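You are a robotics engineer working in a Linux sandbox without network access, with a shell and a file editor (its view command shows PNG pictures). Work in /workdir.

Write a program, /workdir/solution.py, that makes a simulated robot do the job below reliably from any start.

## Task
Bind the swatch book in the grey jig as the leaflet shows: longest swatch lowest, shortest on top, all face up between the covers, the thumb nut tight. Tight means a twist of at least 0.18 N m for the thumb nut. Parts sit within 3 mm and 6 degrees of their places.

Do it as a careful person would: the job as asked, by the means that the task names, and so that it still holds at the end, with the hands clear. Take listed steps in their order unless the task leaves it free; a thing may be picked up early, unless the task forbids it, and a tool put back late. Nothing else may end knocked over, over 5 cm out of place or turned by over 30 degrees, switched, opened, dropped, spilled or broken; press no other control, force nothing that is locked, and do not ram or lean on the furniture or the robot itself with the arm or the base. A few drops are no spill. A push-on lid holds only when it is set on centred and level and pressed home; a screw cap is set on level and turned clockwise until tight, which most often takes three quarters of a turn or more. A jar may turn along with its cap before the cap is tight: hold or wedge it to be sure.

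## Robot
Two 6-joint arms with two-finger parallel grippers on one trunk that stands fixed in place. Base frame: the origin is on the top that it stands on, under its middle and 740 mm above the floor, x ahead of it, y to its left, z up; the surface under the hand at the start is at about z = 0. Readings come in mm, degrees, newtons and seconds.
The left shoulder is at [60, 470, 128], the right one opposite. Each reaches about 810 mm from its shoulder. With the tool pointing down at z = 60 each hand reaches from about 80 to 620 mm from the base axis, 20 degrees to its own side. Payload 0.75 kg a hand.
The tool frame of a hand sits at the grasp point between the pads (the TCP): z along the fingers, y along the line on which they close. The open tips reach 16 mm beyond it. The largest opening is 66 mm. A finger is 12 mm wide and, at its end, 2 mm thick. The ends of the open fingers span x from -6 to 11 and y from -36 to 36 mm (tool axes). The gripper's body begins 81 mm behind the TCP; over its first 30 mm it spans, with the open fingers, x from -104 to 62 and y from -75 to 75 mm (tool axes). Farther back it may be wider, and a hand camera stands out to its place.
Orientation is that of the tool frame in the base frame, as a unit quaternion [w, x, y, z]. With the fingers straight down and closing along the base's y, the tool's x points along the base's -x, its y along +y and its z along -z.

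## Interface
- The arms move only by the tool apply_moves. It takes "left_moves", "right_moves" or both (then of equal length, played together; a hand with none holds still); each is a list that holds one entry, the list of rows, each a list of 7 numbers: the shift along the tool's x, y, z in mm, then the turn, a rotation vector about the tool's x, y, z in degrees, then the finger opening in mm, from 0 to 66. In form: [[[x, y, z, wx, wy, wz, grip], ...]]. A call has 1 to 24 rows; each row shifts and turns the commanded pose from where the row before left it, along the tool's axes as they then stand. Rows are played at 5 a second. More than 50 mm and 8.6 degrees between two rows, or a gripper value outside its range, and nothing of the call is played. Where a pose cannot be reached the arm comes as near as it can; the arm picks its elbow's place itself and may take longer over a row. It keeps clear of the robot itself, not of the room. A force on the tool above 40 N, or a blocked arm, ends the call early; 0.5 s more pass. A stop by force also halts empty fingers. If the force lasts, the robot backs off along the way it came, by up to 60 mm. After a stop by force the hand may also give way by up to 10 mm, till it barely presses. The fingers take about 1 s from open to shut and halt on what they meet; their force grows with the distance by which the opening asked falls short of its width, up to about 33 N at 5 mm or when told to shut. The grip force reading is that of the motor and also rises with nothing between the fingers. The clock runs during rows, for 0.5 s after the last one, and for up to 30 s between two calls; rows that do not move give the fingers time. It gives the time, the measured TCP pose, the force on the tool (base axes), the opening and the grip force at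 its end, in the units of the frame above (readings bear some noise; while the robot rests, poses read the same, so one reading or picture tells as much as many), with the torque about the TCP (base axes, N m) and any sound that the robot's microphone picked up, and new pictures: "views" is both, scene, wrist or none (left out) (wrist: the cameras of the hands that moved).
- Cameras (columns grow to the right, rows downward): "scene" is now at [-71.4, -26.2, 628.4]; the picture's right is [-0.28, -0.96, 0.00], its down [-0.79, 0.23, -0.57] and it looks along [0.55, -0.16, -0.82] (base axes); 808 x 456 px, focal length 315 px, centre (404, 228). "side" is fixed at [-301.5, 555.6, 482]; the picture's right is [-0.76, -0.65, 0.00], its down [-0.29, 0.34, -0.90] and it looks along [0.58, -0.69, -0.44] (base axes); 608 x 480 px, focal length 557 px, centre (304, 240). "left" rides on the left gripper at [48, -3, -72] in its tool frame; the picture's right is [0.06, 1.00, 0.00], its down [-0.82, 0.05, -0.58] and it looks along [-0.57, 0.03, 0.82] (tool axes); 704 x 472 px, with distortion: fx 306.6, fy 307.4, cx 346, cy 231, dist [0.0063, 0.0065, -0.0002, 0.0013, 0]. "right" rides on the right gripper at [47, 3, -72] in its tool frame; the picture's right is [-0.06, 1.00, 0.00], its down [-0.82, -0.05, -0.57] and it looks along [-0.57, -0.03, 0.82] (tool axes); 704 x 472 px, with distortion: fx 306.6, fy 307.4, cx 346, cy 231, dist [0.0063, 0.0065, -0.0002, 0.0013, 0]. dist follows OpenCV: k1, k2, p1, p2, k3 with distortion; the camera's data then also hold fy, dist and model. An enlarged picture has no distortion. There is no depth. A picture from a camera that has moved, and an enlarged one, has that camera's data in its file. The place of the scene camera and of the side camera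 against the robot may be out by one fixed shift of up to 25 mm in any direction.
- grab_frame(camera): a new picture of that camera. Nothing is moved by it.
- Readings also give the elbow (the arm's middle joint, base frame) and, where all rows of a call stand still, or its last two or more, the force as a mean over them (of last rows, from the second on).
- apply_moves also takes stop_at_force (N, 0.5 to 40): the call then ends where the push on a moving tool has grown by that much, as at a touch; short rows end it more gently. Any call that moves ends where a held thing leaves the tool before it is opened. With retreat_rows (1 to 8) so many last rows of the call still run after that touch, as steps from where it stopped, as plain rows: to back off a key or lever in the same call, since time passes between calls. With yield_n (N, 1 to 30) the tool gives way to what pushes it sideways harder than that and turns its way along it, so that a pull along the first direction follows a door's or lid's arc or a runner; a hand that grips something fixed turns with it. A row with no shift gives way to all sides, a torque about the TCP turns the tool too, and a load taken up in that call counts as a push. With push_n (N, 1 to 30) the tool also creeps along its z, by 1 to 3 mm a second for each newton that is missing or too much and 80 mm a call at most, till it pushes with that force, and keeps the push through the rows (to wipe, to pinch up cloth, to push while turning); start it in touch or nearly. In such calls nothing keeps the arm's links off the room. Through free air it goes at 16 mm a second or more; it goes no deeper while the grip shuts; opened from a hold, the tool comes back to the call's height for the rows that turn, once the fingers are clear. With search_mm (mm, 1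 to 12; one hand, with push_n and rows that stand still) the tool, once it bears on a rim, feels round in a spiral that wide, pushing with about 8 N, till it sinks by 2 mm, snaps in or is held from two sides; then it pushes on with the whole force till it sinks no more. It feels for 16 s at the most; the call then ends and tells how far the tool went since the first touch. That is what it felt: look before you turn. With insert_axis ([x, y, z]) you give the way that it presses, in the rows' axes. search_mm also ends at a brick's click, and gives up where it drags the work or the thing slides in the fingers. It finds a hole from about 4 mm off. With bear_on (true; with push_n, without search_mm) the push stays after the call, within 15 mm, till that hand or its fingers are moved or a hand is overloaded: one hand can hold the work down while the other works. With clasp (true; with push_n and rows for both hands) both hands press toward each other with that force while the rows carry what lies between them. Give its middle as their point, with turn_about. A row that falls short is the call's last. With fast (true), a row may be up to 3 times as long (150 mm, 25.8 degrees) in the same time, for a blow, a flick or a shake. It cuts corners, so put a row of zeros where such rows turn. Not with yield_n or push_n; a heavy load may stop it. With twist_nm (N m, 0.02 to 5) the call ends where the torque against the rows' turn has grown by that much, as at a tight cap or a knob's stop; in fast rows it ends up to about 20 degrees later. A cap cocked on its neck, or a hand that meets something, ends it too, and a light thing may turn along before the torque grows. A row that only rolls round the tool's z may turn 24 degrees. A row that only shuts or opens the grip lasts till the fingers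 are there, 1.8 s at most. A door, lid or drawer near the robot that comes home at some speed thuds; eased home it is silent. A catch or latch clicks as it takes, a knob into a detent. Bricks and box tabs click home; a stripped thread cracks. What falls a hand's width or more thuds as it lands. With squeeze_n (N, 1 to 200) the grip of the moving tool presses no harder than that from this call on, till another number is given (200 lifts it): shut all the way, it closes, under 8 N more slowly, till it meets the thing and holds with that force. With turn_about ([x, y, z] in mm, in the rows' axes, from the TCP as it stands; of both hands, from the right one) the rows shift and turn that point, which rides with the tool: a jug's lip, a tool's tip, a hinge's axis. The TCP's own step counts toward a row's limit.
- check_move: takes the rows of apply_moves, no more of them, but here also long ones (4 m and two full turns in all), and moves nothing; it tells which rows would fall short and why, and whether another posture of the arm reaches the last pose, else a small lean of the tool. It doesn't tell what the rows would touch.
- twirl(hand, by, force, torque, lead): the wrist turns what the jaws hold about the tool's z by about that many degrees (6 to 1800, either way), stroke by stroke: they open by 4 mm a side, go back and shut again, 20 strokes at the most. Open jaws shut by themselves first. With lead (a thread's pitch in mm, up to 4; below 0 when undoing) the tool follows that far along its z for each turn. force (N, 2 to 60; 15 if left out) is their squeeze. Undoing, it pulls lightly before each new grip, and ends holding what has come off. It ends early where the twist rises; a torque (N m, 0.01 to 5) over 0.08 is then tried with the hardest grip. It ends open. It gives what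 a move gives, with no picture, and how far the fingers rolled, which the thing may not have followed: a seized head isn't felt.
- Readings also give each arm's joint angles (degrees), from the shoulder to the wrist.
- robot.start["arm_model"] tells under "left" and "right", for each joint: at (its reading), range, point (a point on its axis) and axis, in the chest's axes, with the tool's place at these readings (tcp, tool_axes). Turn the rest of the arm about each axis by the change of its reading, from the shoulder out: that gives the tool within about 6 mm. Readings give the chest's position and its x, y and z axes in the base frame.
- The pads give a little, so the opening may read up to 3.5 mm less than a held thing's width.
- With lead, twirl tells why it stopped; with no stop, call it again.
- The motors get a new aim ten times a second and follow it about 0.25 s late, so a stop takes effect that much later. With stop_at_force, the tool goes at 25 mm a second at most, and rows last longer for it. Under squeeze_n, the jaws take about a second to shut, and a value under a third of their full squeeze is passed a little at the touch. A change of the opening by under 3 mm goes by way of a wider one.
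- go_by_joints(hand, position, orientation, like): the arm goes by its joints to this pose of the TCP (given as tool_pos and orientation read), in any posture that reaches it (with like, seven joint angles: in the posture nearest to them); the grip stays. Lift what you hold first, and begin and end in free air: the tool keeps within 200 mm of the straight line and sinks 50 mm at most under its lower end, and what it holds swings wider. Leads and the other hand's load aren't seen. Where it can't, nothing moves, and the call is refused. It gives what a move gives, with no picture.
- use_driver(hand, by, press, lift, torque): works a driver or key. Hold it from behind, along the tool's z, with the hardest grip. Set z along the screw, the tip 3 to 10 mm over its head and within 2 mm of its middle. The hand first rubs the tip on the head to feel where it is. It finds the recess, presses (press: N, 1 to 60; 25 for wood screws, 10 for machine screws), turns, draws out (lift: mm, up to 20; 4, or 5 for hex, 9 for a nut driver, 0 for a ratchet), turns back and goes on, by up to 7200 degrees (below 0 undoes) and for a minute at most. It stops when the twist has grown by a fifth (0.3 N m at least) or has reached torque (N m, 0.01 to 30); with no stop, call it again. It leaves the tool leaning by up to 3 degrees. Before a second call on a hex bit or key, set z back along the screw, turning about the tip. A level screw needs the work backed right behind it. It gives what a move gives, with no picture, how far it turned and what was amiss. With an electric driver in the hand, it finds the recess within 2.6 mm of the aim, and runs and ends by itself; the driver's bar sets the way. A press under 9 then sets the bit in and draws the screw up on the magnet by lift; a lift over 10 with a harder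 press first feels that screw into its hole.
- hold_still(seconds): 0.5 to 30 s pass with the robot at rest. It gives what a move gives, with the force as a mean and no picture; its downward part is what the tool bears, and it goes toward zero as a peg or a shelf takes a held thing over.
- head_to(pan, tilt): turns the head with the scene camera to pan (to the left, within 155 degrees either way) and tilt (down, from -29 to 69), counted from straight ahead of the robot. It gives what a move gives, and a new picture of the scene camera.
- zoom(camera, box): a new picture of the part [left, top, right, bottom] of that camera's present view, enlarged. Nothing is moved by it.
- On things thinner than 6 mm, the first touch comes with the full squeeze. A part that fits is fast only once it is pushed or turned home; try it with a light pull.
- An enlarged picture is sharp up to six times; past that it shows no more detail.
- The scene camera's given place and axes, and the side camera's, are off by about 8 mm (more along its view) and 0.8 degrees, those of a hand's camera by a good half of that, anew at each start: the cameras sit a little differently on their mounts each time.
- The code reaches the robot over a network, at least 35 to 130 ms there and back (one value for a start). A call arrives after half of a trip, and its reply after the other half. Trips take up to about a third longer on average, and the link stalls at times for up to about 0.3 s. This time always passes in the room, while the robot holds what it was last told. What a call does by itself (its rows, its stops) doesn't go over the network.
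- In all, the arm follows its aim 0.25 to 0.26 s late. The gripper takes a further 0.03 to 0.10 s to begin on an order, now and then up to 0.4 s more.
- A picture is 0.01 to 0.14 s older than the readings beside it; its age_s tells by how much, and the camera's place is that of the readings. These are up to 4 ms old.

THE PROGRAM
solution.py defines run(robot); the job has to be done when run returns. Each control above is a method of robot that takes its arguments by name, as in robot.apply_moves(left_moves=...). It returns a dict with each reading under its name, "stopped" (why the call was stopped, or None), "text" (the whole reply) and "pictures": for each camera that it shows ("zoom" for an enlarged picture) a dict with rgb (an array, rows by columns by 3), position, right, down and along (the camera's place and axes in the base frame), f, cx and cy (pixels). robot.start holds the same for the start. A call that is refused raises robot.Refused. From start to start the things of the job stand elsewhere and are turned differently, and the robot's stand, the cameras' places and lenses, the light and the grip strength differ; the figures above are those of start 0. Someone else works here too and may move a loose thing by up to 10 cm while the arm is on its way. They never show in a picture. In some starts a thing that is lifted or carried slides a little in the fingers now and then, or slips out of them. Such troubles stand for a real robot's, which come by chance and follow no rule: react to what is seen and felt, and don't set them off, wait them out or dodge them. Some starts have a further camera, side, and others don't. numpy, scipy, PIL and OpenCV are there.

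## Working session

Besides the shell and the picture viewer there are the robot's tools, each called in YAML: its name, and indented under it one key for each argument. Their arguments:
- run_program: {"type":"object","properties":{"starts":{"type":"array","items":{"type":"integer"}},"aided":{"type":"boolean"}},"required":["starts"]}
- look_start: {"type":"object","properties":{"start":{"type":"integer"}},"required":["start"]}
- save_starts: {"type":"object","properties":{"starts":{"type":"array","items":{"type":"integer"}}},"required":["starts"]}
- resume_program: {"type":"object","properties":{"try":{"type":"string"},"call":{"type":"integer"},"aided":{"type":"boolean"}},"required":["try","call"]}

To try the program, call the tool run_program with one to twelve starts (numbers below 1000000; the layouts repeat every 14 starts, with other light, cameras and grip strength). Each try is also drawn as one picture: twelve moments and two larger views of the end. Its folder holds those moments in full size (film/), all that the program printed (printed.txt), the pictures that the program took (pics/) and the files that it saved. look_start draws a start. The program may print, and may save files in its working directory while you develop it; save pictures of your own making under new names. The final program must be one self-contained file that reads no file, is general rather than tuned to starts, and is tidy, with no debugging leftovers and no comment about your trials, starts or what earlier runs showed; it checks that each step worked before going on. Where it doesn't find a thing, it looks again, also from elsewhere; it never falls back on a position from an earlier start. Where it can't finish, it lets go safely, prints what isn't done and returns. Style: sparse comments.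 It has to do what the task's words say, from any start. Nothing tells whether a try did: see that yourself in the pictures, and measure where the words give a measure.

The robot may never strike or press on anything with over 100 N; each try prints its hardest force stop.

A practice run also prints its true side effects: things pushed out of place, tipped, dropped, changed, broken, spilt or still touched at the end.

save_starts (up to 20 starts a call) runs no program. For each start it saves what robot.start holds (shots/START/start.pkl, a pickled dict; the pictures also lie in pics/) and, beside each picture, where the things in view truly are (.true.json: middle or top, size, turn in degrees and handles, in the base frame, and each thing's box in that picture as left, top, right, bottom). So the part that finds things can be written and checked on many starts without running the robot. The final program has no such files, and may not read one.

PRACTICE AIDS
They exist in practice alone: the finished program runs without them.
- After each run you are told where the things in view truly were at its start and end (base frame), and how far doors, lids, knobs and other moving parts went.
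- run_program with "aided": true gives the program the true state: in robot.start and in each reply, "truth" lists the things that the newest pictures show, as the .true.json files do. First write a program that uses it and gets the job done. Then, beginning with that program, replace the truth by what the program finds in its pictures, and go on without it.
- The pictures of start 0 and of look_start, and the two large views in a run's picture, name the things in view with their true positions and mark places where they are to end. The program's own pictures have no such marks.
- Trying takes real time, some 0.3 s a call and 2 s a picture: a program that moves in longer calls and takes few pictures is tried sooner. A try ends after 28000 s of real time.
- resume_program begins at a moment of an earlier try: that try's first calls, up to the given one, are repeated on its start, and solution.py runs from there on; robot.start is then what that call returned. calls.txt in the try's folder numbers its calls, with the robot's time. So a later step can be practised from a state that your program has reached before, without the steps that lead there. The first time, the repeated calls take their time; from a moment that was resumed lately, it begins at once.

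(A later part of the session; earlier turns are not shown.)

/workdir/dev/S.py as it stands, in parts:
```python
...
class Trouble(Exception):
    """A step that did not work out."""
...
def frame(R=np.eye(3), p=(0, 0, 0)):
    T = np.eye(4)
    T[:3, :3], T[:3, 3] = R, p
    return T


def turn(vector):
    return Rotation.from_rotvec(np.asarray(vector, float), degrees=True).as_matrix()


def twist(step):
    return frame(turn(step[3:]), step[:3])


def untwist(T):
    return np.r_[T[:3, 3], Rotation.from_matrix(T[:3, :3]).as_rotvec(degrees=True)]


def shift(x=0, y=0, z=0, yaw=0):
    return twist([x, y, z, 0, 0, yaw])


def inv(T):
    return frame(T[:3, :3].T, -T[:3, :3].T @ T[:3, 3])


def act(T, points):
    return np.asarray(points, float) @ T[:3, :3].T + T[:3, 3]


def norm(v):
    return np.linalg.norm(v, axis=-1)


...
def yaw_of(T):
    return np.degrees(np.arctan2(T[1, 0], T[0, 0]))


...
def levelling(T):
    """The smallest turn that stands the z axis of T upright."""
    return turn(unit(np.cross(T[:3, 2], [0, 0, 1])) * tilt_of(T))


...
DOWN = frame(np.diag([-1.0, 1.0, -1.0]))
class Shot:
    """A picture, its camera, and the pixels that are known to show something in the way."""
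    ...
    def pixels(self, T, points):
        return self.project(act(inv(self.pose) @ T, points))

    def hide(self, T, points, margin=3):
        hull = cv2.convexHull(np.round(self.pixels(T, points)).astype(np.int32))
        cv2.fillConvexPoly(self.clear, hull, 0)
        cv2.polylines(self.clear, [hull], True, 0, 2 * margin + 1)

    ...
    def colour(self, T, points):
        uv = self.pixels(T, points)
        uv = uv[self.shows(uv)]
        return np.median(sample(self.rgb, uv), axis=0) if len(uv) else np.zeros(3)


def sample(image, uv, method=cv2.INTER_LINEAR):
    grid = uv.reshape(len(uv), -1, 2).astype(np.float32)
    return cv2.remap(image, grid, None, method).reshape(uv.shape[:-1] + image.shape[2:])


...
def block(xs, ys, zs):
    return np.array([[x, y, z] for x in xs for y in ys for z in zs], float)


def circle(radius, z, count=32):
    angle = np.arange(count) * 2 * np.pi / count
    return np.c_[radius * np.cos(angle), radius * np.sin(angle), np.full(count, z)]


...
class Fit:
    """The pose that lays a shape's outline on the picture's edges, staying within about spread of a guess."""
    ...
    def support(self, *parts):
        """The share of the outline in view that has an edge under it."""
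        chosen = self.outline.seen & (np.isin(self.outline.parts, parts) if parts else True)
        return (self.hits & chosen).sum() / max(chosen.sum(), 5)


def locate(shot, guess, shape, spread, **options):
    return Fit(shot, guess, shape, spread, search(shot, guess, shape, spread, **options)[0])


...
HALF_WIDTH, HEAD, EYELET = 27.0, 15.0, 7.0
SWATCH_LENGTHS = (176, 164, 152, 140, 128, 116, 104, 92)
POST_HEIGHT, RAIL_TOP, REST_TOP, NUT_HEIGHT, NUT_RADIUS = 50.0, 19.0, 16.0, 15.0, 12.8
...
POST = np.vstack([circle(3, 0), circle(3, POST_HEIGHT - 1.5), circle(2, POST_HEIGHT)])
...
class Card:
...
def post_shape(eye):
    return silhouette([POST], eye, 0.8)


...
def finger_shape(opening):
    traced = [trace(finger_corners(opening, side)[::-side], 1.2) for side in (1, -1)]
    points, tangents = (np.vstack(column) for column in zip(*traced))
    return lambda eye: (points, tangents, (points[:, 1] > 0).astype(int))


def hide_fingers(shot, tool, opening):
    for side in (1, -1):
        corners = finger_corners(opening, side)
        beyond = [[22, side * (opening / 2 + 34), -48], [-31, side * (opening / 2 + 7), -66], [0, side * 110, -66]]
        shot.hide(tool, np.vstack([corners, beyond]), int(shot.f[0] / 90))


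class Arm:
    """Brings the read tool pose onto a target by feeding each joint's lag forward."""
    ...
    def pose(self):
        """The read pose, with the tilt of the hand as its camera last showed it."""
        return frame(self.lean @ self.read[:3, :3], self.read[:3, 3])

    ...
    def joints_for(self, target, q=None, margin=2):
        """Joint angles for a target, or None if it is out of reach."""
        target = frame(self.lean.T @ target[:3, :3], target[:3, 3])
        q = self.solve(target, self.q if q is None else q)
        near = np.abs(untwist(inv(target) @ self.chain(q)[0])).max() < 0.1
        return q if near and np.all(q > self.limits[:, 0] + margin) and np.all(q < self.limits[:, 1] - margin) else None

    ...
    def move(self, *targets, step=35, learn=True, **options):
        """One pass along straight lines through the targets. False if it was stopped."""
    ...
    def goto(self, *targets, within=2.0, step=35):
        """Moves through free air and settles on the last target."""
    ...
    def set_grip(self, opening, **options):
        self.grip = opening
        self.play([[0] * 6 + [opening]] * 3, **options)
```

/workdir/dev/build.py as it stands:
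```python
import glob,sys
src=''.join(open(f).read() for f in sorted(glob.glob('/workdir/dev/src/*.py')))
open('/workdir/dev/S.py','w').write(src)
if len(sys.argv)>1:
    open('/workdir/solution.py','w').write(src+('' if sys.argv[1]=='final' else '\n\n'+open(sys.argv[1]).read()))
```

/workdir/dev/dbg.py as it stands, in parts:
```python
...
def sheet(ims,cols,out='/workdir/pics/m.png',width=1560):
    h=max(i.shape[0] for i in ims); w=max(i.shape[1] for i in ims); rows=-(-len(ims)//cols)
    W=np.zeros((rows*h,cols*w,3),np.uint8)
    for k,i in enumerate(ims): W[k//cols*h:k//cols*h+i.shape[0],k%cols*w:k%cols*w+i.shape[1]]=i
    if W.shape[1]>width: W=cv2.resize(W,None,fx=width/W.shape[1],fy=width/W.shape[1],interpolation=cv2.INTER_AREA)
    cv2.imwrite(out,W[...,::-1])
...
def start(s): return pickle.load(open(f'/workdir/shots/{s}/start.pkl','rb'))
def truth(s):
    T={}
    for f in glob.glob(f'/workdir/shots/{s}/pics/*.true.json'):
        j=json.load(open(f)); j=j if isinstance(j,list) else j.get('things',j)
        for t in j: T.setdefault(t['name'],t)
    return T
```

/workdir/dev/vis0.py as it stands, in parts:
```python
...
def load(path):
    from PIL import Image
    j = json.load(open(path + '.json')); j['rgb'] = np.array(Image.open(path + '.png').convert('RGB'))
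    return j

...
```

View /workdir/pics/m.png

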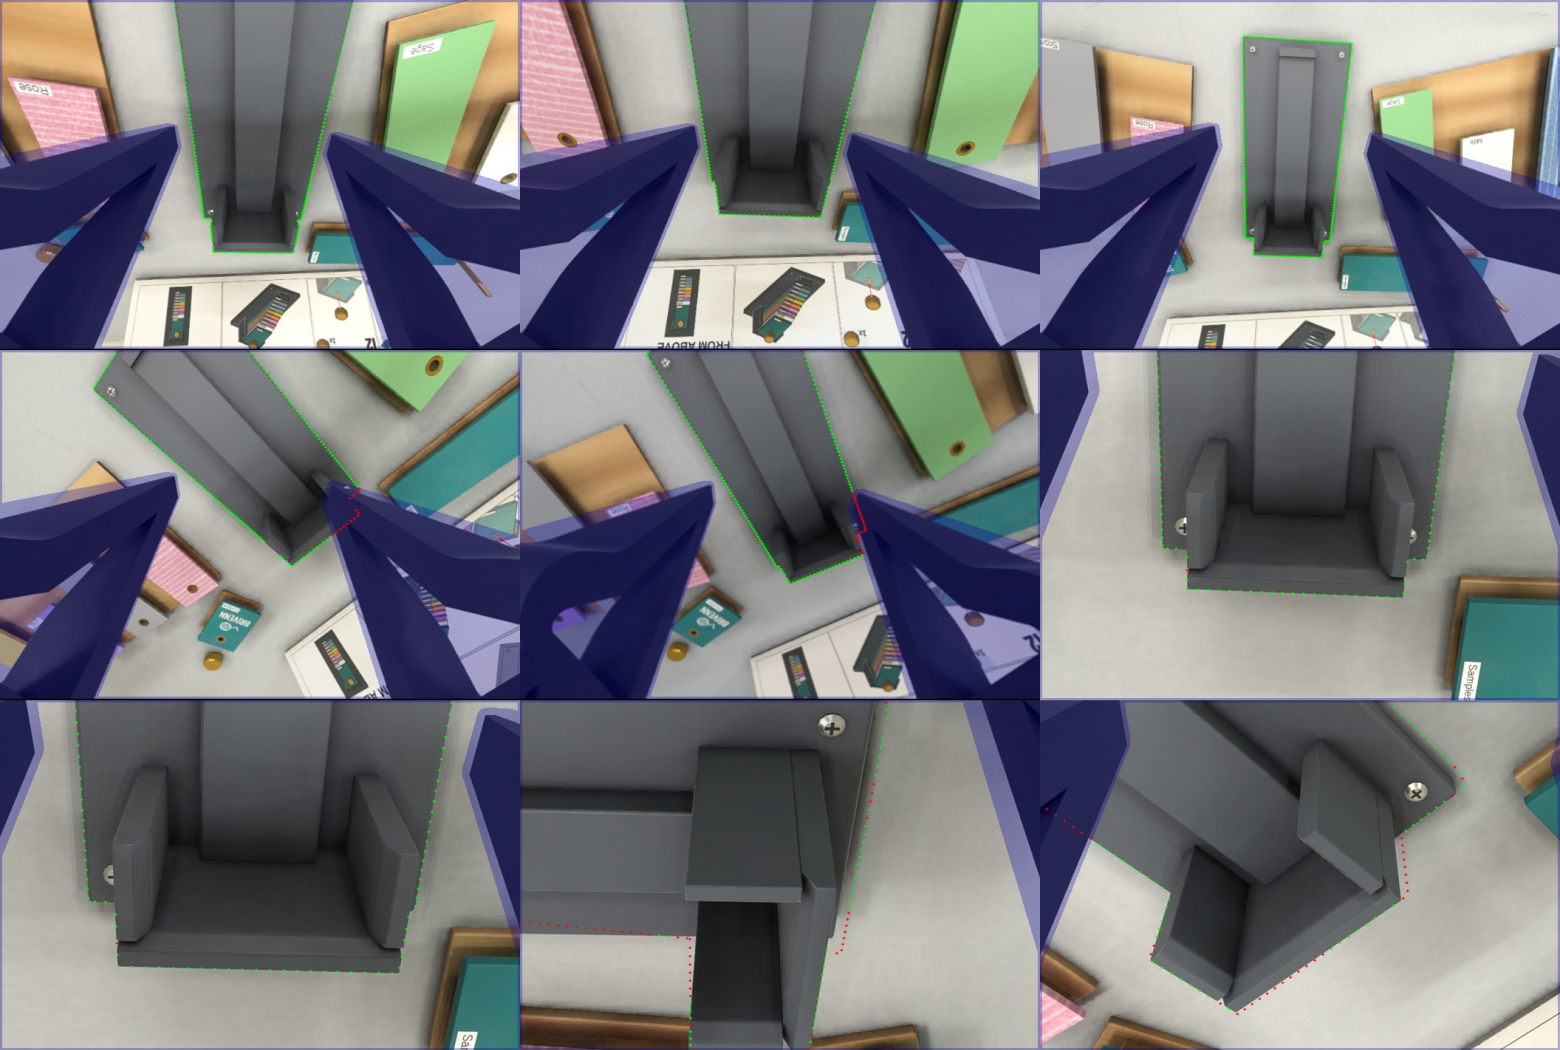

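```bash
cd /workdir/dev/src && cat > e_survey.py <<'E'


class Plan(Shot):
    """Scene pictures joined into one view straight down, a pixel to the millimetre at the cards' height."""

    NEAR, FAR, WIDE, LEVEL = 40, 660, 660, 20

    def __init__(self, shots):
        eye = shots[0].pose[:3, 3]
        x, y = np.mgrid[self.FAR:self.NEAR:-1, self.WIDE:-self.WIDE:-1]
        ground = np.stack([x, y, np.full(x.shape, self.LEVEL)], -1)
        total, weights = np.zeros(ground.shape), np.full(x.shape + (1,), 1e-6)
        for shot in shots:
            uv = shot.pixels(np.eye(4), ground)
            weight = sample(cv2.distanceTransform(shot.clear, cv2.DIST_L2, 3), uv)[..., None] ** 2
            total, weights = total + weight * sample(shot.rgb, uv), weights + weight
        super().__init__({'rgb': total / weights, 'position': eye, 'f': eye[2] - self.LEVEL,
                          'right': [0, -1, 0], 'down': [-1, 0, 0], 'along': [0, 0, -1],
                          'cx': self.WIDE - eye[1] + 0.5, 'cy': self.FAR - eye[0] + 0.5})
        self.clear &= weights[..., 0] > 1
        self.table = np.median(self.rgb[self.clear > 0], axis=0)
        self.tint = cv2.GaussianBlur(self.rgb / self.table, (0, 0), 1)

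    def place(self, uv, z, yaw=0):
        eye = self.pose[:3, 3]
        level = np.array([self.FAR - uv[1], self.WIDE - uv[0], self.LEVEL])
        return shift(*(eye + (level - eye) * (eye[2] - z) / self.f[0]), yaw)

    def peaks(self, response, count):
        response = (response * self.clear).astype(np.float32)
        v, u = np.nonzero((response == cv2.dilate(response, np.ones((21, 21)))) & (response > 0))
        return [(u[i], v[i]) for i in np.argsort(-response[v, u])[:count]]

    def strips(self, mask, least_width, least_area, z):
        """The middle of each large patch of a mask, once for each way along it."""
        disc = cv2.getStructuringElement(cv2.MORPH_ELLIPSE, (least_width, least_width))
        mask = cv2.morphologyEx((mask * self.clear).astype(np.uint8), cv2.MORPH_CLOSE, np.ones((7, 7)))
        mask = cv2.morphologyEx(mask, cv2.MORPH_OPEN, disc)
        for contour in cv2.findContours(mask, cv2.RETR_EXTERNAL, cv2.CHAIN_APPROX_NONE)[0]:
            if least_area < cv2.contourArea(contour) < 3 * least_area:
                middle, (a, b), angle = cv2.minAreaRect(contour)
                for flip in (0, 180):
                    yield self.place(middle, z, flip - angle - 90 * (a > b))

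    def find_jig(self):
        dark = (self.tint.max(2) < 0.68) & (self.tint.min(2) > 0.65 * self.tint.max(2))
        fits = [locate(self, middle @ shift(70, 0, -10), jig_shape, [12, 8, 12, 0.7, 0.7, 4])
                for middle in self.strips(dark, 61, 16000, 10)]
        return max((fit for fit in fits if fit.support() > 0.7), key=Fit.support, default=None)

    def find_back_cover(self, card):
        red, green, blue = np.moveaxis(self.tint, 2, 0)
        teal = (red < 0.62 * np.minimum(green, blue)) & (np.abs(green - blue) < 0.25 * green)
        found = []
        for middle in self.strips(teal, 19, 5500, self.LEVEL):
            fit = locate(self, middle @ shift(card.length / 2 - HEAD), card.shape, [6, 6, 3, 12, 2, 3])
            post = [self.colour(fit.pose @ twist([0, 0, 0, roll, 0, 0]), np.outer(range(15, 46, 3), [0, 0, 1]))
                    for roll in range(-45, 46, 3)]
            if fit.support() > 0.55:
                found.append((max(brassiness(colour / self.table) for colour in post), fit.pose))
        return max(found, key=lambda item: item[0])[1] if found else None

    def card_at(self, spot):
        """Reads the way and length of the card round an eyelet. Returns how sure that is, its pose and its length."""
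        xs, yaws, ends = np.arange(HEAD + 3, -190, -1.5), np.arange(0, 360, 2), np.arange(-21, 22, 7)
        ys = np.r_[HALF_WIDTH - 3.5, 3.5 - HALF_WIDTH, HALF_WIDTH + 3.5, -3.5 - HALF_WIDTH, ends]
        origin, grid = self.place(spot, self.LEVEL), block(xs, ys, [0])
        own = self.colour(origin, np.vstack([circle(10, 0), circle(12, 0)]))
        uv = self.pixels(origin, grid @ turn(np.outer(yaws, [0, 0, -1])))
        apart = norm(sample(self.rgb, uv) - own).reshape(len(yaws), len(xs), len(ys))
        other = apart / (apart + 25)
        sides = (other[..., 2:4] - other[..., :2]).sum(2)
        across = other[..., 4:].mean(2)
        step = across[:, 4:] - across[:, :-4]
        merit = (np.cumsum(sides[:, 2:-2] - 0.25, axis=1) + 36 * (step - step[:, :1]))[:, 45:]
        way, end = np.unravel_index(merit.argmax(), merit.shape)
        length = HEAD - xs[end + 47]
        return merit.max() / length ** 0.5, origin @ shift(yaw=yaws[way]), length

    def find_cards(self):
        """Every card with an eyelet, as (pose, length)."""
        def around(image, inner, outer):
            radius = np.hypot(*np.mgrid[-13:14, -13:14])
            kernel = ((radius >= inner) & (radius <= outer)).astype(np.float32)
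            return cv2.filter2D(image, -1, kernel / kernel.sum())

        rim = around(self.tint, 9, 12)
        unevenness = np.sqrt(np.abs(around(self.tint ** 2, 9, 12) - rim ** 2).sum(2))
        response = norm(around(self.tint, 0, 6.5) - rim) / (unevenness + 0.15)
        return [(merit, pose, length) for merit, pose, length in map(self.card_at, self.peaks(response, 24))]

    def find_nuts(self):
        """Places of round brass things, the likeliest first."""
        brass = np.clip(brassiness(self.tint), 0, 0.75).astype(np.float32)
        radius = np.hypot(*np.mgrid[-26:27, -26:27])
        core, rim = radius < 12, (radius > 21) & (radius < 26)
        response = cv2.filter2D(brass, -1, core / core.sum() - rim / rim.sum())
        return [(response[v, u], self.place((u, v), NUT_HEIGHT / 2) @ shift(z=NUT_HEIGHT / 2))
                for u, v in self.peaks(response, 4)]


def brassiness(tint):
    red, green, blue = np.moveaxis(tint, -1, 0)
    return (np.minimum(red, 1.3 * green) - blue) / (np.maximum(red, green) + 0.05)
E
cat > ../t4.py <<'E'
from dbg import *
ims=[]
for f in sys.argv[1:]:
    o=pickle.load(open(f'runs/{f}/out.pkl','rb')); s=int(f.split('start')[1])%14; T=truth(s)
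    t0=time.time(); p=Plan([Shot(r['pictures']['zoom']) for r in o['zoom']])
    print(f,'table',p.table)
    j=p.find_jig(); print('jig',j and (untwist(j.pose),j.support()))
    B=Card('back cover',186,5,False); b=p.find_back_cover(B); print('back',b is not None and (untwist(b),act(b,[-78,0,0])),T['back cover']['centre'])
    im=p.rgb.clip(0,255).astype(np.uint8).copy()
    for m,P,L in sorted(p.find_cards(),key=lambda c:-c[0])[:13]:
        c=act(P,[15-L/2,0,0]); t=min(T.values(),key=lambda t:norm(c[:2]-t['centre'][:2]))
        print(round(m,1),L,round(yaw_of(P)),t['name'],t['size'][1],c[:2]-t['centre'][:2],round((yaw_of(P)-t['yaw']-90+180)%360-180))
        cv2.polylines(im,[p.pixels(P,[[15,27,0],[15,-27,0],[15-L,-27,0],[15-L,27,0]]).round().astype(np.int32)],True,(255,0,0) if m>3 else (0,0,255))
    print([(round(float(r),2),P[:2,3].round()) for r,P in p.find_nuts()],T['thumb nut']['centre'],time.time()-t0)
    ims.append(im)
sheet(ims,1)
E
cd /workdir; python3 dev/build.py; python3 dev/t4.py 010_start0 007_start2
```

```text
010_start0 table [187.85 192.   185.06]
jig (array([ 373.23, -103.82,   10.58,    0.35,    0.74,   -1.37]), np.float64(1.0))
back (array([419.51, 239.7 ,  17.4 ,   5.72,   1.33, 110.93]), array([447.29, 166.96,  12.82])) [427.0, 163.0, 43.0]
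15.9 94.5 24 white swatch 92.0 [7.54 0.88] -1
12.7 132.0 24 orange swatch 128.0 [9.41 6.26] -1
10.7 175.5 18 grey swatch 176.0 [-3.19 -6.48] -2
10.6 151.5 24 green swatch 152.0 [ 6.5  -0.71] -1
9.4 106.5 18 purple swatch 104.0 [-5.38 -9.82] -2
9.1 79.5 -66 front cover 78.0 [ 2.93 -8.39] -3
8.8 142.5 18 yellow swatch 140.0 [-8.5  -9.38] -2
8.6 118.5 18 pink swatch 116.0 [-3.08 -5.67] -2
7.2 168.0 22 blue swatch 164.0 [7.02 6.15] -3
2.9 123.0 -72 leaflet 193.0 [  9.63 159.22] -72
2.5 73.5 -176 leaflet 193.0 [-8.3  78.52] -176
2.2 72.0 92 front cover 78.0 [ 8.73 -7.99] 155
2.2 67.5 122 front cover 78.0 [  7.94 -26.9 ] -175
[(0.69, array([ 429., -406.])), (0.49, array([268., 587.])), (0.49, array([338., 512.])), (0.47, array([377., 563.]))] [431.0, -394.0, 8.0] 11.792152404785156
007_start2 table [150.79 147.89 135.83]
jig (array([394.57,  52.07,  22.45,   0.58,   0.31,  -0.54]), np.float64(0.9715639810426541))
back False [488.0, 282.0, 38.0]
14.9 96.0 -20 white swatch 92.0 [33.99 13.29] 0
12.2 159.0 -20 green swatch 152.0 [30.39 10.06] 0
12.1 183.0 10 grey swatch 176.0 [24.66 -0.28] -2
12.1 108.0 10 purple swatch 104.0 [24.59 -3.77] -2
10.7 142.5 10 yellow swatch 140.0 [24.6  -4.77] -2
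10.0 171.0 -20 blue swatch 164.0 [35.75 17.11] 0
9.8 69.0 -80 front cover 78.0 [36.61 -4.8 ] 1
8.1 121.5 12 pink swatch 116.0 [26.25  0.49] 0
7.2 135.0 -20 orange swatch 128.0 [38.67 20.96] 0
5.3 166.5 164 green swatch 152.0 [27.61  9.19] -176
4.3 187.5 92 leaflet 193.0 [12.75 26.3 ] 93
3.8 67.5 104 front cover 78.0 [ 36.54 -18.19] -175
2.4 79.5 76 front cover 78.0 [43.01 -3.01] 157
[(0.72, array([ 460., -214.])), (0.36, array([ 375., -343.])), (0.35, array([ 336., -197.])), (0.35, array([649., 274.]))] [426.0, -209.0, 8.0] 10.320607900619507
```

View /workdir/pics/m.png

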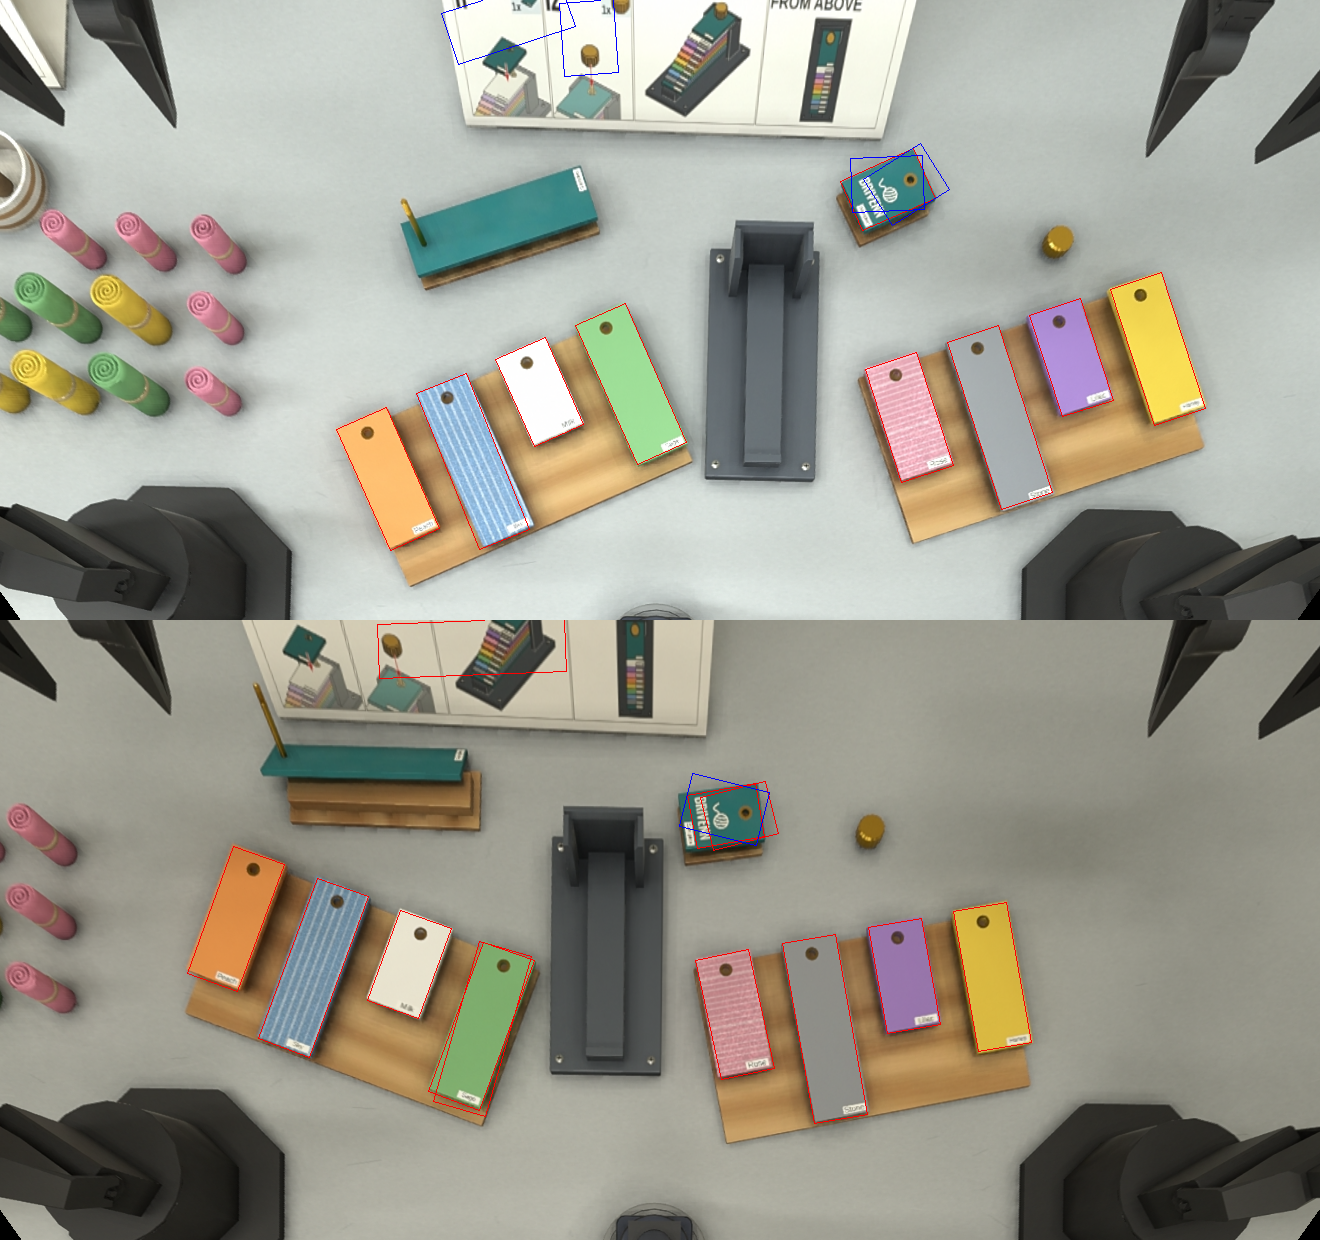

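```bash
cd /workdir; cat > dev/t5.py <<'E'
from dbg import *
class R: pass
J={}
for s in range(14):
    st=start(s); p=Plan([Shot(st['pictures']['scene'])]); T=truth(s)
    cs=[c for c in p.find_cards() if c[0]>5]; d=[]
    for m,P,L in cs:
        c=act(P,[15-L/2,0,0]); t=min(T.values(),key=lambda t:norm(c[:2]-t['centre'][:2])+(1e3 if 'swatch' not in t['name'] else 0)); d.append(c[:2]-t['centre'][:2])
    d=np.median(d,0); j=p.find_jig()
    if j is None: print(s,'no jig'); continue
    jp=shift(*(j.pose[:2,3]-d),0,yaw_of(j.pose)); J[s]=jp
    r=R(); r.start=st; out=[]
    for n in ('left','right'):
        a=Arm(r,n); best=[]
        for back in (42,60):
            ok=[ph for ph in range(0,50,5) if a.joints_for(jp@shift(-back,0,97)@twist([0,0,0,0,-ph,0])@DOWN,margin=6) is not None]
            best.append(ok[0] if ok else None)
        out.append((n,best,'nut',a.joints_for(jp@shift(0,0,100)@DOWN,margin=4) is not None))
    print(s,jp[:2,3].round(),round(yaw_of(jp),1),out,st['arm_model']['left']['point'][1],st['chest position'])
pickle.dump(J,open('runs/jigs.pkl','wb'))
E
python3 dev/t5.py
```

```text
0 [ 367. -103.] -1.4 [('left', [35, 30], 'nut', False), ('right', [0, 0], 'nut', True)] [60.0, 470.0, 0.0] [0.0, -0.1, 128.1]
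1 [373.   1.] 0.6 [('left', [0, 0], 'nut', True), ('right', [0, 0], 'nut', True)] [60.0, 470.0, 0.0] [0.0, 0.1, 128.1]
2 [361.  45.] -0.7 [('left', [0, 0], 'nut', True), ('right', [0, 0], 'nut', False)] [60.0, 470.0, 0.0] [-0.0, 0.0, 128.1]
3 [372.   0.] -0.2 [('left', [0, 0], 'nut', True), ('right', [0, 0], 'nut', True)] [60.0, 470.0, 0.0] [-0.2, 0.0, 128.0]
4 [368. -43.] 0.1 [('left', [0, 0], 'nut', False), ('right', [0, 0], 'nut', True)] [60.0, 470.0, 0.0] [-0.2, 0.1, 127.8]
5 [364. -50.] 0.5 [('left', [5, 0], 'nut', False), ('right', [0, 0], 'nut', True)] [60.0, 470.0, 0.0] [-0.1, 0.0, 127.7]
6 [370.  47.] -0.1 [('left', [0, 0], 'nut', True), ('right', [5, 0], 'nut', False)] [60.0, 470.0, 0.0] [0.2, -0.2, 128.1]
7 [319. -48.] -0.2 [('left', [0, 0], 'nut', True), ('right', [0, 0], 'nut', True)] [60.0, 470.0, 0.0] [0.0, -0.1, 127.9]
8 [369. -94.] 0.1 [('left', [30, 30], 'nut', False), ('right', [0, 0], 'nut', True)] [60.0, 470.0, 0.0] [-0.1, -0.0, 128.0]
9 [365.  47.] -0.4 [('left', [0, 0], 'nut', True), ('right', [0, 0], 'nut', False)] [60.0, 470.0, 0.0] [0.1, 0.0, 128.0]
10 [366. -52.] 0.6 [('left', [5, 0], 'nut', False), ('right', [0, 0], 'nut', True)] [60.0, 470.0, 0.0] [0.0, -0.0, 128.1]
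11 [356.  56.] 0.2 [('left', [0, 0], 'nut', True), ('right', [5, 0], 'nut', False)] [60.0, 470.0, 0.0] [0.0, 0.0, 128.0]
12 [363. -98.] -0.3 [('left', [35, 30], 'nut', False), ('right', [0, 0], 'nut', True)] [60.0, 470.0, 0.0] [-0.1, 0.0, 127.9]
13 [366. -44.] -0.2 [('left', [0, 0], 'nut', False), ('right', [0, 0], 'nut', True)] [60.0, 470.0, 0.0] [-0.1, 0.1, 127.9]
```

```bash
cd /workdir/dev/src && cat > f_hand.py <<'E'


class Hand(Arm):
    """An arm with its camera. Places are kept as this hand sees them, since each arm reads a little off."""

    def __init__(self, robot, name):
        super().__init__(robot, name)
        self.nominal = self.mount = inv(self.read) @ Shot(robot.start['pictures'][name]).pose
        self.offset = np.zeros(3)
        self.jig = self.jig_lean = None

    def shot(self, fingers=True):
        shot = Shot(self.robot.grab_frame(camera=self.name)['pictures'][self.name])
        self.read = shot.pose @ inv(self.nominal)
        shot.pose = self.pose @ self.mount
        if fingers:
            hide_fingers(shot, self.pose, self.width + 1)
        return shot

    def park(self, forward=0):
        self.lean = np.eye(3)
        self.goto(shift(300 + forward, 330 * self.side, 260) @ DOWN, within=15)

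    def calibrate(self):
        """Finds how the camera really sits from the outline of the fingers."""
        for forward in (0, -70, 50, -35):
            self.park(forward)
            shot = self.shot(fingers=False)
            fit = locate(shot, self.pose, finger_shape(self.width), [6, 4, 6, 0.45, 0.45, 0.45],
                         gaps=(3, 2.5, 2, 1.5, 1, 0.7, 0.5))
            if min(fit.support(0), fit.support(1)) > 0.8:
                self.mount = inv(fit.pose) @ shot.pose
                return
        raise Trouble('the %s camera does not show its fingers' % self.name)

    def level_on(self, seen):
        """Takes a thing that lies level as the measure of the hand's tilt, and returns its place anew."""
        before = self.pose
        self.lean = levelling(seen @ frame(seen[:3, :3].T @ self.lean.T @ seen[:3, :3] @ np.eye(3))) if False else levelling(seen) @ self.lean
        return self.pose @ inv(before) @ seen
E
python3 - <<'E'
s=open('f_hand.py').read()
s=s.replace("levelling(seen @ frame(seen[:3, :3].T @ self.lean.T @ seen[:3, :3] @ np.eye(3))) if False else ","")
open('f_hand.py','w').write(s)
E
cat > ../e4.py <<'E'
import pickle
np.set_printoptions(precision=2, suppress=True, linewidth=200)
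REC=[]
def note(tag,*fits):
    for f in fits: print('  ',tag,untwist(f.pose),'sup',[round(float(f.support(p)),2) for p in np.unique(f.outline.parts)])
    REC.append((tag,fits[0].shot.rgb.astype(np.uint8),{k:v for k,v in vars(fits[0].shot).items() if k!='rgb'},[f.pose for f in fits]))
TIP=15.7
def grasp(card,pitch,back=42,below=3):
    tip=shift(-back,0,-card.thickness-below)
    return tip@twist([0,0,0,0,-pitch,0])@DOWN@shift(-3,0,-TIP)
def st(h,tag,T): print('  ',tag,'miss',untwist(inv(T)@h.pose),'F',h.reply[h.name+'_wrist_force'],'w',h.width,h.reply[h.name+'_finger_force'])
def true(robot,name):
    t=[t for t in robot.grab_frame(camera='scene')['truth'] if t['name']==name]
    return t[0] if t else None
def look_jig(h,pose,spread):
    h.goto(pose); sh=h.shot(); f=locate(sh,h.jig,jig_shape,spread); note('jig',f)
    return sh,f
def run(robot):
    try: job(robot)
    finally: pickle.dump(REC,open('rec.pkl','wb'))
def job(robot):
    H={n:Hand(robot,n) for n in ('left','right')}
    for h in H.values(): h.calibrate()
    r=robot.head_to(pan=0,tilt=52); T={t['name']:t for t in r['truth']}
    plan=Plan([Shot(r['pictures']['scene'])]); jig=plan.find_jig().pose; jig=shift(*jig[:2,3],0,yaw_of(jig))
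    cards=[Card('back cover',186,5,False)]+[Card(n+' swatch',L,4) for n,L in zip('grey blue green yellow orange pink purple white'.split(),SWATCH_LENGTHS)]+[Card('front cover',78,5)]
    height=RAIL_TOP; post=np.zeros(2); last=None
    for card in cards[:N]:
        t=T[card.name]; guess=shift(*t['centre'][:2],16+card.thickness,t['yaw']+90)@shift(card.length/2-HEAD)
        h=H['left' if t['centre'][1]>jig[1,3] else 'right']; pitch=0
        if last is not None and last is not h: last.park()
        last=h
        print(card.name,h.name)
        hover=shift(0,0,RAIL_TOP+5+POST_HEIGHT+4+card.thickness)@grasp(card,pitch)
        if h.jig is None:
            h.jig=jig
            sh,f=look_jig(h,jig@shift(-120,0,130)@DOWN,[20,20,10,2.5,2.5,3]); h.jig=h.level_on(f.pose)
            sh,f=look_jig(h,h.jig@shift(-40)@hover,[3,3,3,1,1,1]); h.jig=h.level_on(f.pose)
            sh,f=look_jig(h,h.jig@hover,[3,3,3,1,1,1]); h.jig=h.level_on(f.pose); h.jig_lean=h.lean
            h.goto(h.jig@shift(-40,0,25)@hover)
        h.goto(guess@shift(HEAD-card.length+35,0,110)@DOWN,within=6)
        f=locate(h.shot(),guess,card.shape,[18,18,10,2.5,2.5,4]); note('over',f); seen=h.level_on(f.pose)
        G=grasp(card,pitch,42 if card.eyelet else 60)
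        h.goto(seen@shift(z=30)@G)
        f=locate(h.shot(),seen,card.shape,[3,3,3,1,1,1]); note('near',f); seen=h.level_on(f.pose)
        h.goto(seen@shift(z=12)@G,within=1.5); h.goto(seen@G,within=1.5,step=12); st(h,'at grip',seen@G)
        h.set_grip(0); st(h,'shut',seen@G); held=inv(h.pose)@seen
        h.goto(seen@shift(z=90)@G,within=10)
        f=locate(h.shot(),h.pose@held,card.shape,[2,2,2,1.5,1.5,1]); note('held',f); held=inv(h.pose)@f.pose; print('   held vs plan',untwist(G@held))
        h.lean=h.jig_lean
        def at(z,dx=0): return h.jig@shift(post[0]+dx-(0 if card.eyelet else 1.2),post[1],z+card.thickness)@inv(held)
        top=RAIL_TOP+5+POST_HEIGHT
        h.goto(at(top+20,-40),at(top+4,-40),within=1.5)
        sh=h.shot(); f=locate(sh,h.pose@held,card.shape,[1,1,1,1,1,1]); held=inv(h.pose)@f.pose; print('   held vs plan',untwist(G@held))
        sh.hide(f.pose,card.solid)
        if not card.eyelet: sh.hide(f.pose,POST)
        j=Fit(sh,h.jig,jig_shape,[2,2,2,.5,.5,.5]); note('standoff',f,j); print('   jig with load',untwist(inv(h.jig)@j.pose))
        h.goto(at(top+4),within=1); st(h,'hover',at(top+4))
        f=Fit(h.shot(),h.pose@held,card.shape,[1,1,1,1,1,1]); note('hover',f)
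        h.move(at(top-8),step=6,learn=False); st(h,'in',at(top-8))
        f=locate(h.shot(),h.pose@held,card.shape,[1,1,2,1,4,1]); note('in',f); print('   card in jig',untwist(inv(h.jig)@f.pose))
        end=height+(4.5 if card.eyelet else 1)
        h.move(at(end),step=8,learn=False); st(h,'low',at(end))
        f=locate(h.shot(),h.pose@held,card.shape,[1,1,2,1,4,1]); note('low',f); print('   card in jig',untwist(inv(h.jig)@f.pose))
        h.set_grip(66); height+=card.thickness
        h.goto(h.jig@hover,within=1.5)
        sh=h.shot(); j=Fit(sh,h.jig,jig_shape,[2,2,2,.5,.5,.5]); print('   jig again',untwist(inv(h.jig)@j.pose))
        f=locate(sh,j.pose@shift(*post,height),card.shape,[1.5,1.5,1.5,1,1,1.5]); print('   placed',untwist(inv(j.pose)@f.pose),'want z',height)
        out=top-height-1
        shape=lambda eye:tuple(c[post_shape(eye)[0][:,2]>POST_HEIGHT-min(out,25)] for c in post_shape(eye))
        p=locate(sh,j.pose@shift(*post,RAIL_TOP+5),shape,[1.5,1.5,0,0,0,0],gaps=(1.5,1,.7,.5),count=300); note('placed',j,f,p)
        post=untwist(inv(j.pose)@p.pose)[:2]; print('   post',post)
        h.jig=h.level_on(j.pose); h.jig_lean=h.lean
        h.goto(h.jig@shift(-40,0,25)@hover,within=8)
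    last.park()
N=3
E
cd /workdir; python3 dev/build.py dev/e4.py; python3 -c "import solution"
```

```text
(no output)
```

run_program:
  starts: [3]
  aided: true

```text
start 3: the program ran to its end; ended at 200 s after 116 calls; force stops 0; side effects: none; picture: runs/011_start3/film.png
truly, at the start (base frame, mm): back cover middle [453.0, 165.0, 43.0], turned 0.0 degrees; grey swatch middle [289.0, -230.0, 18.0], turned -96.0 degrees; blue swatch middle [255.0, 295.0, 18.0], turned -75.0 degrees; green swatch middle [305.0, 132.0, 18.0], turned -75.0 degrees; yellow swatch middle [288.0, -401.0, 18.0], turned -96.0 degrees; orange swatch middle [251.0, 382.0, 18.0], turned -75.0 degrees; pink swatch middle [328.0, -149.0, 18.0], turned -96.0 degrees; purple swatch middle [316.0, -318.0, 18.0], turned -96.0 degrees; white swatch middle [312.0, 222.0, 18.0], turned -75.0 degrees; front cover middle [444.0, -172.0, 19.0], turned -163.0 degrees; thumb nut middle [484.0, -252.0, 8.0], turned 87.0 degrees; card rest middle [285.0, -272.0, 8.0], turned -96.0 degrees; card rest middle [453.0, 165.0, 8.0], turned 0.0 degrees; card rest middle [444.0, -172.0, 8.0], turned -163.0 degrees; card rest middle [266.0, 254.0, 8.0], turned -75.0 degrees; leaflet middle [629.0, 49.0, 133.0], turned -84.0 degrees
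truly, at the end (base frame, mm): back cover middle [299.0, -1.0, 47.0], turned -90.0 degrees; grey swatch middle [303.0, -1.0, 27.0], turned -90.0 degrees; blue swatch middle [311.0, -2.0, 45.0], turned -89.0 degrees; green swatch middle [305.0, 132.0, 18.0], turned -75.0 degrees; yellow swatch middle [288.0, -401.0, 18.0], turned -96.0 degrees; orange swatch middle [251.0, 382.0, 18.0], turned -75.0 degrees; pink swatch middle [328.0, -149.0, 18.0], turned -96.0 degrees; purple swatch middle [316.0, -318.0, 18.0], turned -96.0 degrees; white swatch middle [312.0, 222.0, 18.0], turned -75.0 degrees; front cover middle [444.0, -172.0, 19.0], turned -163.0 degrees; thumb nut middle [484.0, -252.0, 8.0], turned 87.0 degrees; card rest middle [285.0, -272.0, 8.0], turned -96.0 degrees; card rest middle [266.0, 254.0, 8.0], turned -75.0 degrees; rolled sock middle [322.0, 535.0, 22.0], turned -23.0 degrees; rolled sock middle [250.0, 535.0, 22.0], turned -90.0 degrees; rolled sock middle [394.0, 535.0, 22.0], turned 44.0 degrees
.73  -0.12  -0.51  -1.14] sup [0.91, 1.0, 0.0, 0.36]
   in miss [ 1.   -1.2   2.48  0.46  0.53 -0.1 ] F [-4.0, -6.4, 0.8] w 52.8 32.7
   in [378.61  -9.19  69.69  -0.16   1.92  -0.4 ] sup [0.75, 1.0, 0.0, 0.25]
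   card in jig [-1.1  -1.52 67.25 -0.17  1.92  0.38]
   low miss [ 0.48  0.87 -1.73 -0.01 -0.27 -0.1 ] F [-0.3, -1.3, 6.5] w 52.8 32.4
   low [379.05  -7.15  36.43  -0.26  -1.1   -1.14] sup [1.0, 0.89, 0.0, 0.43]
   card in jig [-0.69  0.52 33.98 -0.26 -1.1  -0.36]
   jig again [-0.07 -0.03 -0.23  0.01  0.02  0.03]
   placed [-0.68  0.81 28.95 -0.01  0.09 -0.12] want z 28.0
   placed [379.66  -7.72   2.22   0.01   0.02  -0.76] sup [1.0, 1.0]
   placed [379.    -6.91  31.16   0.     0.11  -0.88] sup [1.0, 0.89, 0.0, 0.5]
   placed [379.13  -7.7   26.22   0.01   0.02  -0.76] sup [1.0]
   post [-0.54  0.02]
blue swatch left
   over [315.39 313.55  17.19   0.14   1.02  15.74] sup [1.0, 1.0, 1.0, 0.64]
   near [319.67 312.66  19.54  -0.13   0.06  16.05] sup [1.0, 1.0, 0.0, 0.43]
   at grip miss [-0.44  0.85  0.39 -0.3  -0.2  -0.05] F [3.5, -2.3, -1.4] w 66.1 0.0
   shut miss [ 0.49  2.68 -0.31 -0.66 -0.14 -0.28] F [1.0, -1.2, 1.1] w 52.9 33.4
   held [317.69 314.45 108.64  -1.27  -2.26  15.68] sup [0.75, 1.0, 0.0, 0.29]
   held vs plan [ 0.19  0.52  0.4  -1.73 -2.12 -0.68]
   held vs plan [-0.22  0.87  0.63 -1.59 -2.43 -0.5 ]
   standoff [335.66   1.03  80.84   0.21  -0.15   0.33] sup [0.69, 1.0, 0.0, 0.32]
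   standoff [377.05   2.15  -0.62   0.16  -0.03   0.45] sup [1.0, 1.0]
   jig with load [-0.21  0.24  0.36  0.16 -0.03  0.04]
   hover miss [ 0.13 -0.41  0.39  0.05  0.03 -0.14] F [3.1, -6.1, -0.9] w 52.9 33.3
   hover [377.59   1.23  80.11  -0.18   0.64   0.36] sup [0.66, 1.0, 0.0, 0.36]
   in miss [ 0.06 -0.76 -4.93  0.63 -0.31 -0.01] F [4.0, -8.0, 3.3] w 52.9 33.0
   in [377.    -0.15  77.37   0.09  -1.35   1.06] sup [1.0, 1.0, 0.0, 0.39]
   card in jig [-0.28 -2.06 78.35  0.08 -1.35  0.64]
   low miss [ -0.83   0.23 -12.45   0.51  -0.31  -0.01] F [-1.6, 3.4, 12.5] w 52.9 33.2
   low [377.46   1.16  57.92  -0.04  -9.85   1.27] sup [1.0, 0.94, 0.0, 0.43]
   card in jig [ 0.19 -0.75 58.9  -0.08 -9.85  0.85]
   jig again [-0.14 -0.11  0.13 -0.03  0.01 -0.02]
   placed [-1.57  4.67 33.45  0.05 -0.07  2.92] want z 32.0
   placed [377.12   1.8   -0.85  -0.03   0.01   0.39] sup [1.0, 1.0]
   placed [375.52   6.48  32.6    0.02  -0.07   3.31] sup [0.67, 0.39, 0.0, 0.25]
   placed [376.75   0.47  23.15  -0.03   0.01   0.39] sup [0.75]
   post [-0.39 -1.34]
```

```bash
cd /workdir; head -42 runs/011_start3/printed.txt; cat >> dev/dbg.py <<'E'
def recs(run):
    out=[]
    for tag,rgb,v,poses in pickle.load(open(f'/workdir/runs/{run}/rec.pkl','rb')):
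        sh=Shot.__new__(Shot); vars(sh).update(v); sh.rgb=rgb.astype(np.float32); out.append((tag,sh,poses))
    return out
def raw(sh,label='',crop=None,sc=1):
    im=sh.rgb.astype(np.uint8)
    if crop: im=im[crop[1]:crop[3],crop[0]:crop[2]]
    im=cv2.resize(im,None,fx=sc,fy=sc,interpolation=cv2.INTER_CUBIC).copy(); cv2.putText(im,label,(4,16),0,.55,(255,0,255),2); return im
E
cd dev; python3 - <<'E'
from dbg import *
R=recs('011_start3'); print([r[0] for r in R])
sheet([raw(sh,f'{i} {t}',(180,90,520,440)) for i,(t,sh,p) in enumerate(R) if t in('standoff','hover','in','low','placed')],5,width=1700)
E
```

```text
back cover left
   jig [373.97   2.82  -4.17   0.2    1.37   0.43] sup [1.0, 1.0]
   jig [377.58   1.95  -1.08  -0.12  -0.08   0.54] sup [1.0, 1.0]
   jig [376.97   1.5   -1.01  -0.13   0.03   0.41] sup [1.0, 1.0]
   over [450.75 242.14  17.99  -0.44   0.48  90.67] sup [1.0, 1.0, 0.81]
   near [451.18 242.73  19.99  -0.02   0.26  91.24] sup [1.0, 0.89, 0.0]
   at grip miss [-0.13 -0.3   0.08  0.05  0.   -0.05] F [2.8, -1.5, -0.3] w 65.8 0.1
   shut miss [-1.45  0.57  1.08 -0.03 -0.08 -0.21] F [1.3, -1.1, 0.3] w 52.7 32.5
   held [449.26 242.49 109.11   0.11   0.21  91.94] sup [1.0, 0.89, 0.0]
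   held vs plan [ 0.04  0.52  1.69 -0.36  0.17  0.51]
   held vs plan [-1.67  0.09  3.17 -0.23  1.21  0.88]
   standoff [333.88   1.07  83.46   0.52   0.67   0.54] sup [0.93, 0.89, 0.0]
   standoff [377.03   2.78  -0.92  -0.    -0.     0.4 ] sup [0.0, 1.0]
   jig with load [ 0.01  1.07  0.07 -0.   -0.   -0.01]
   hover miss [-0.28  0.16  0.48  0.06  0.11 -0.12] F [5.1, -8.1, 0.8] w 52.7 33.0
   hover [374.9    1.35  82.14  -0.07   0.56   0.23] sup [0.83, 0.94, 0.0]
   in miss [ 0.23  0.96  0.47  0.17 -0.34  0.11] F [0.9, 0.4, 1.6] w 52.7 32.5
   in [376.45   2.49  68.39  -0.32  -1.88  -0.2 ] sup [1.0, 0.89, 0.0]
   card in jig [-0.56  0.79 69.39 -0.33 -1.88 -0.61]
   low miss [ 0.24  0.17 -3.13  0.4  -0.   -0.12] F [-0.2, -1.8, 2.5] w 52.7 32.7
   low [376.56   2.16  25.13  -0.45  -0.72   0.  ] sup [0.91, 0.89, 0.0]
   card in jig [-0.45  0.46 26.12 -0.46 -0.72 -0.41]
   jig again [0.24 0.21 0.01 0.   0.   0.  ]
   placed [-0.28 -0.18 24.32  0.11 -0.08 -0.62] want z 24.0
   placed [377.26   1.92  -0.98   0.     0.     0.42] sup [1.0, 1.0]
   placed [376.98   1.73  23.34   0.11  -0.08  -0.2 ] sup [0.94, 0.72, 0.0]
   placed [376.74   1.53  23.02   0.     0.     0.42] sup [1.0]
   post [-0.52 -0.39]
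grey swatch right
   jig [373.14 -12.46  -5.07  -0.89   3.12  -0.98] sup [1.0, 1.0]
   jig [380.09  -8.29   2.46   0.35   0.    -0.98] sup [1.0, 1.0]
   jig [379.61  -7.37   2.4    0.2    0.08  -0.79] sup [1.0, 1.0]
   over [ 361.02 -246.61   21.5    -0.5    -0.28   -7.83] sup [0.98, 0.44, 1.0, 0.86]
   near [ 361.53 -243.27   21.32    0.66   -0.2    -8.38] sup [0.97, 0.89, 0.0, 0.46]
   at grip miss [ 0.66 -0.17  0.47 -0.01  0.29 -0.14] F [0.3, 0.8, 1.9] w 66.2 0.1
   shut miss [ 0.45 -0.24  1.17 -0.01  0.29 -0.25] F [0.2, -0.3, 5.9] w 52.8 33.1
   held [ 362.65 -245.13  111.9     0.02   -0.03   -8.76] sup [1.0, 1.0, 0.0, 0.43]
   held vs plan [ 0.89 -0.26  1.54  0.24  0.06 -0.34]
   held vs plan [ 0.64 -0.19  2.03  0.47  0.76  0.12]
   standoff [338.52  -6.73  85.22   0.33   0.55  -0.15] sup [0.73, 1.0, 0.0, 0.32]
   standoff [379.94  -9.02   2.7   -0.     0.01  -0.75] sup [0.0, 1.0]
   jig with load [ 0.23 -1.33  0.26 -0.    0.01  0.03]
['jig', 'jig', 'jig', 'over', 'near', 'held', 'standoff', 'hover', 'in', 'low', 'placed', 'jig', 'jig', 'jig', 'over', 'near', 'held', 'standoff', 'hover', 'in', 'low', 'placed', 'over', 'near', 'held', 'standoff', 'hover', 'in', 'low', 'placed']
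```

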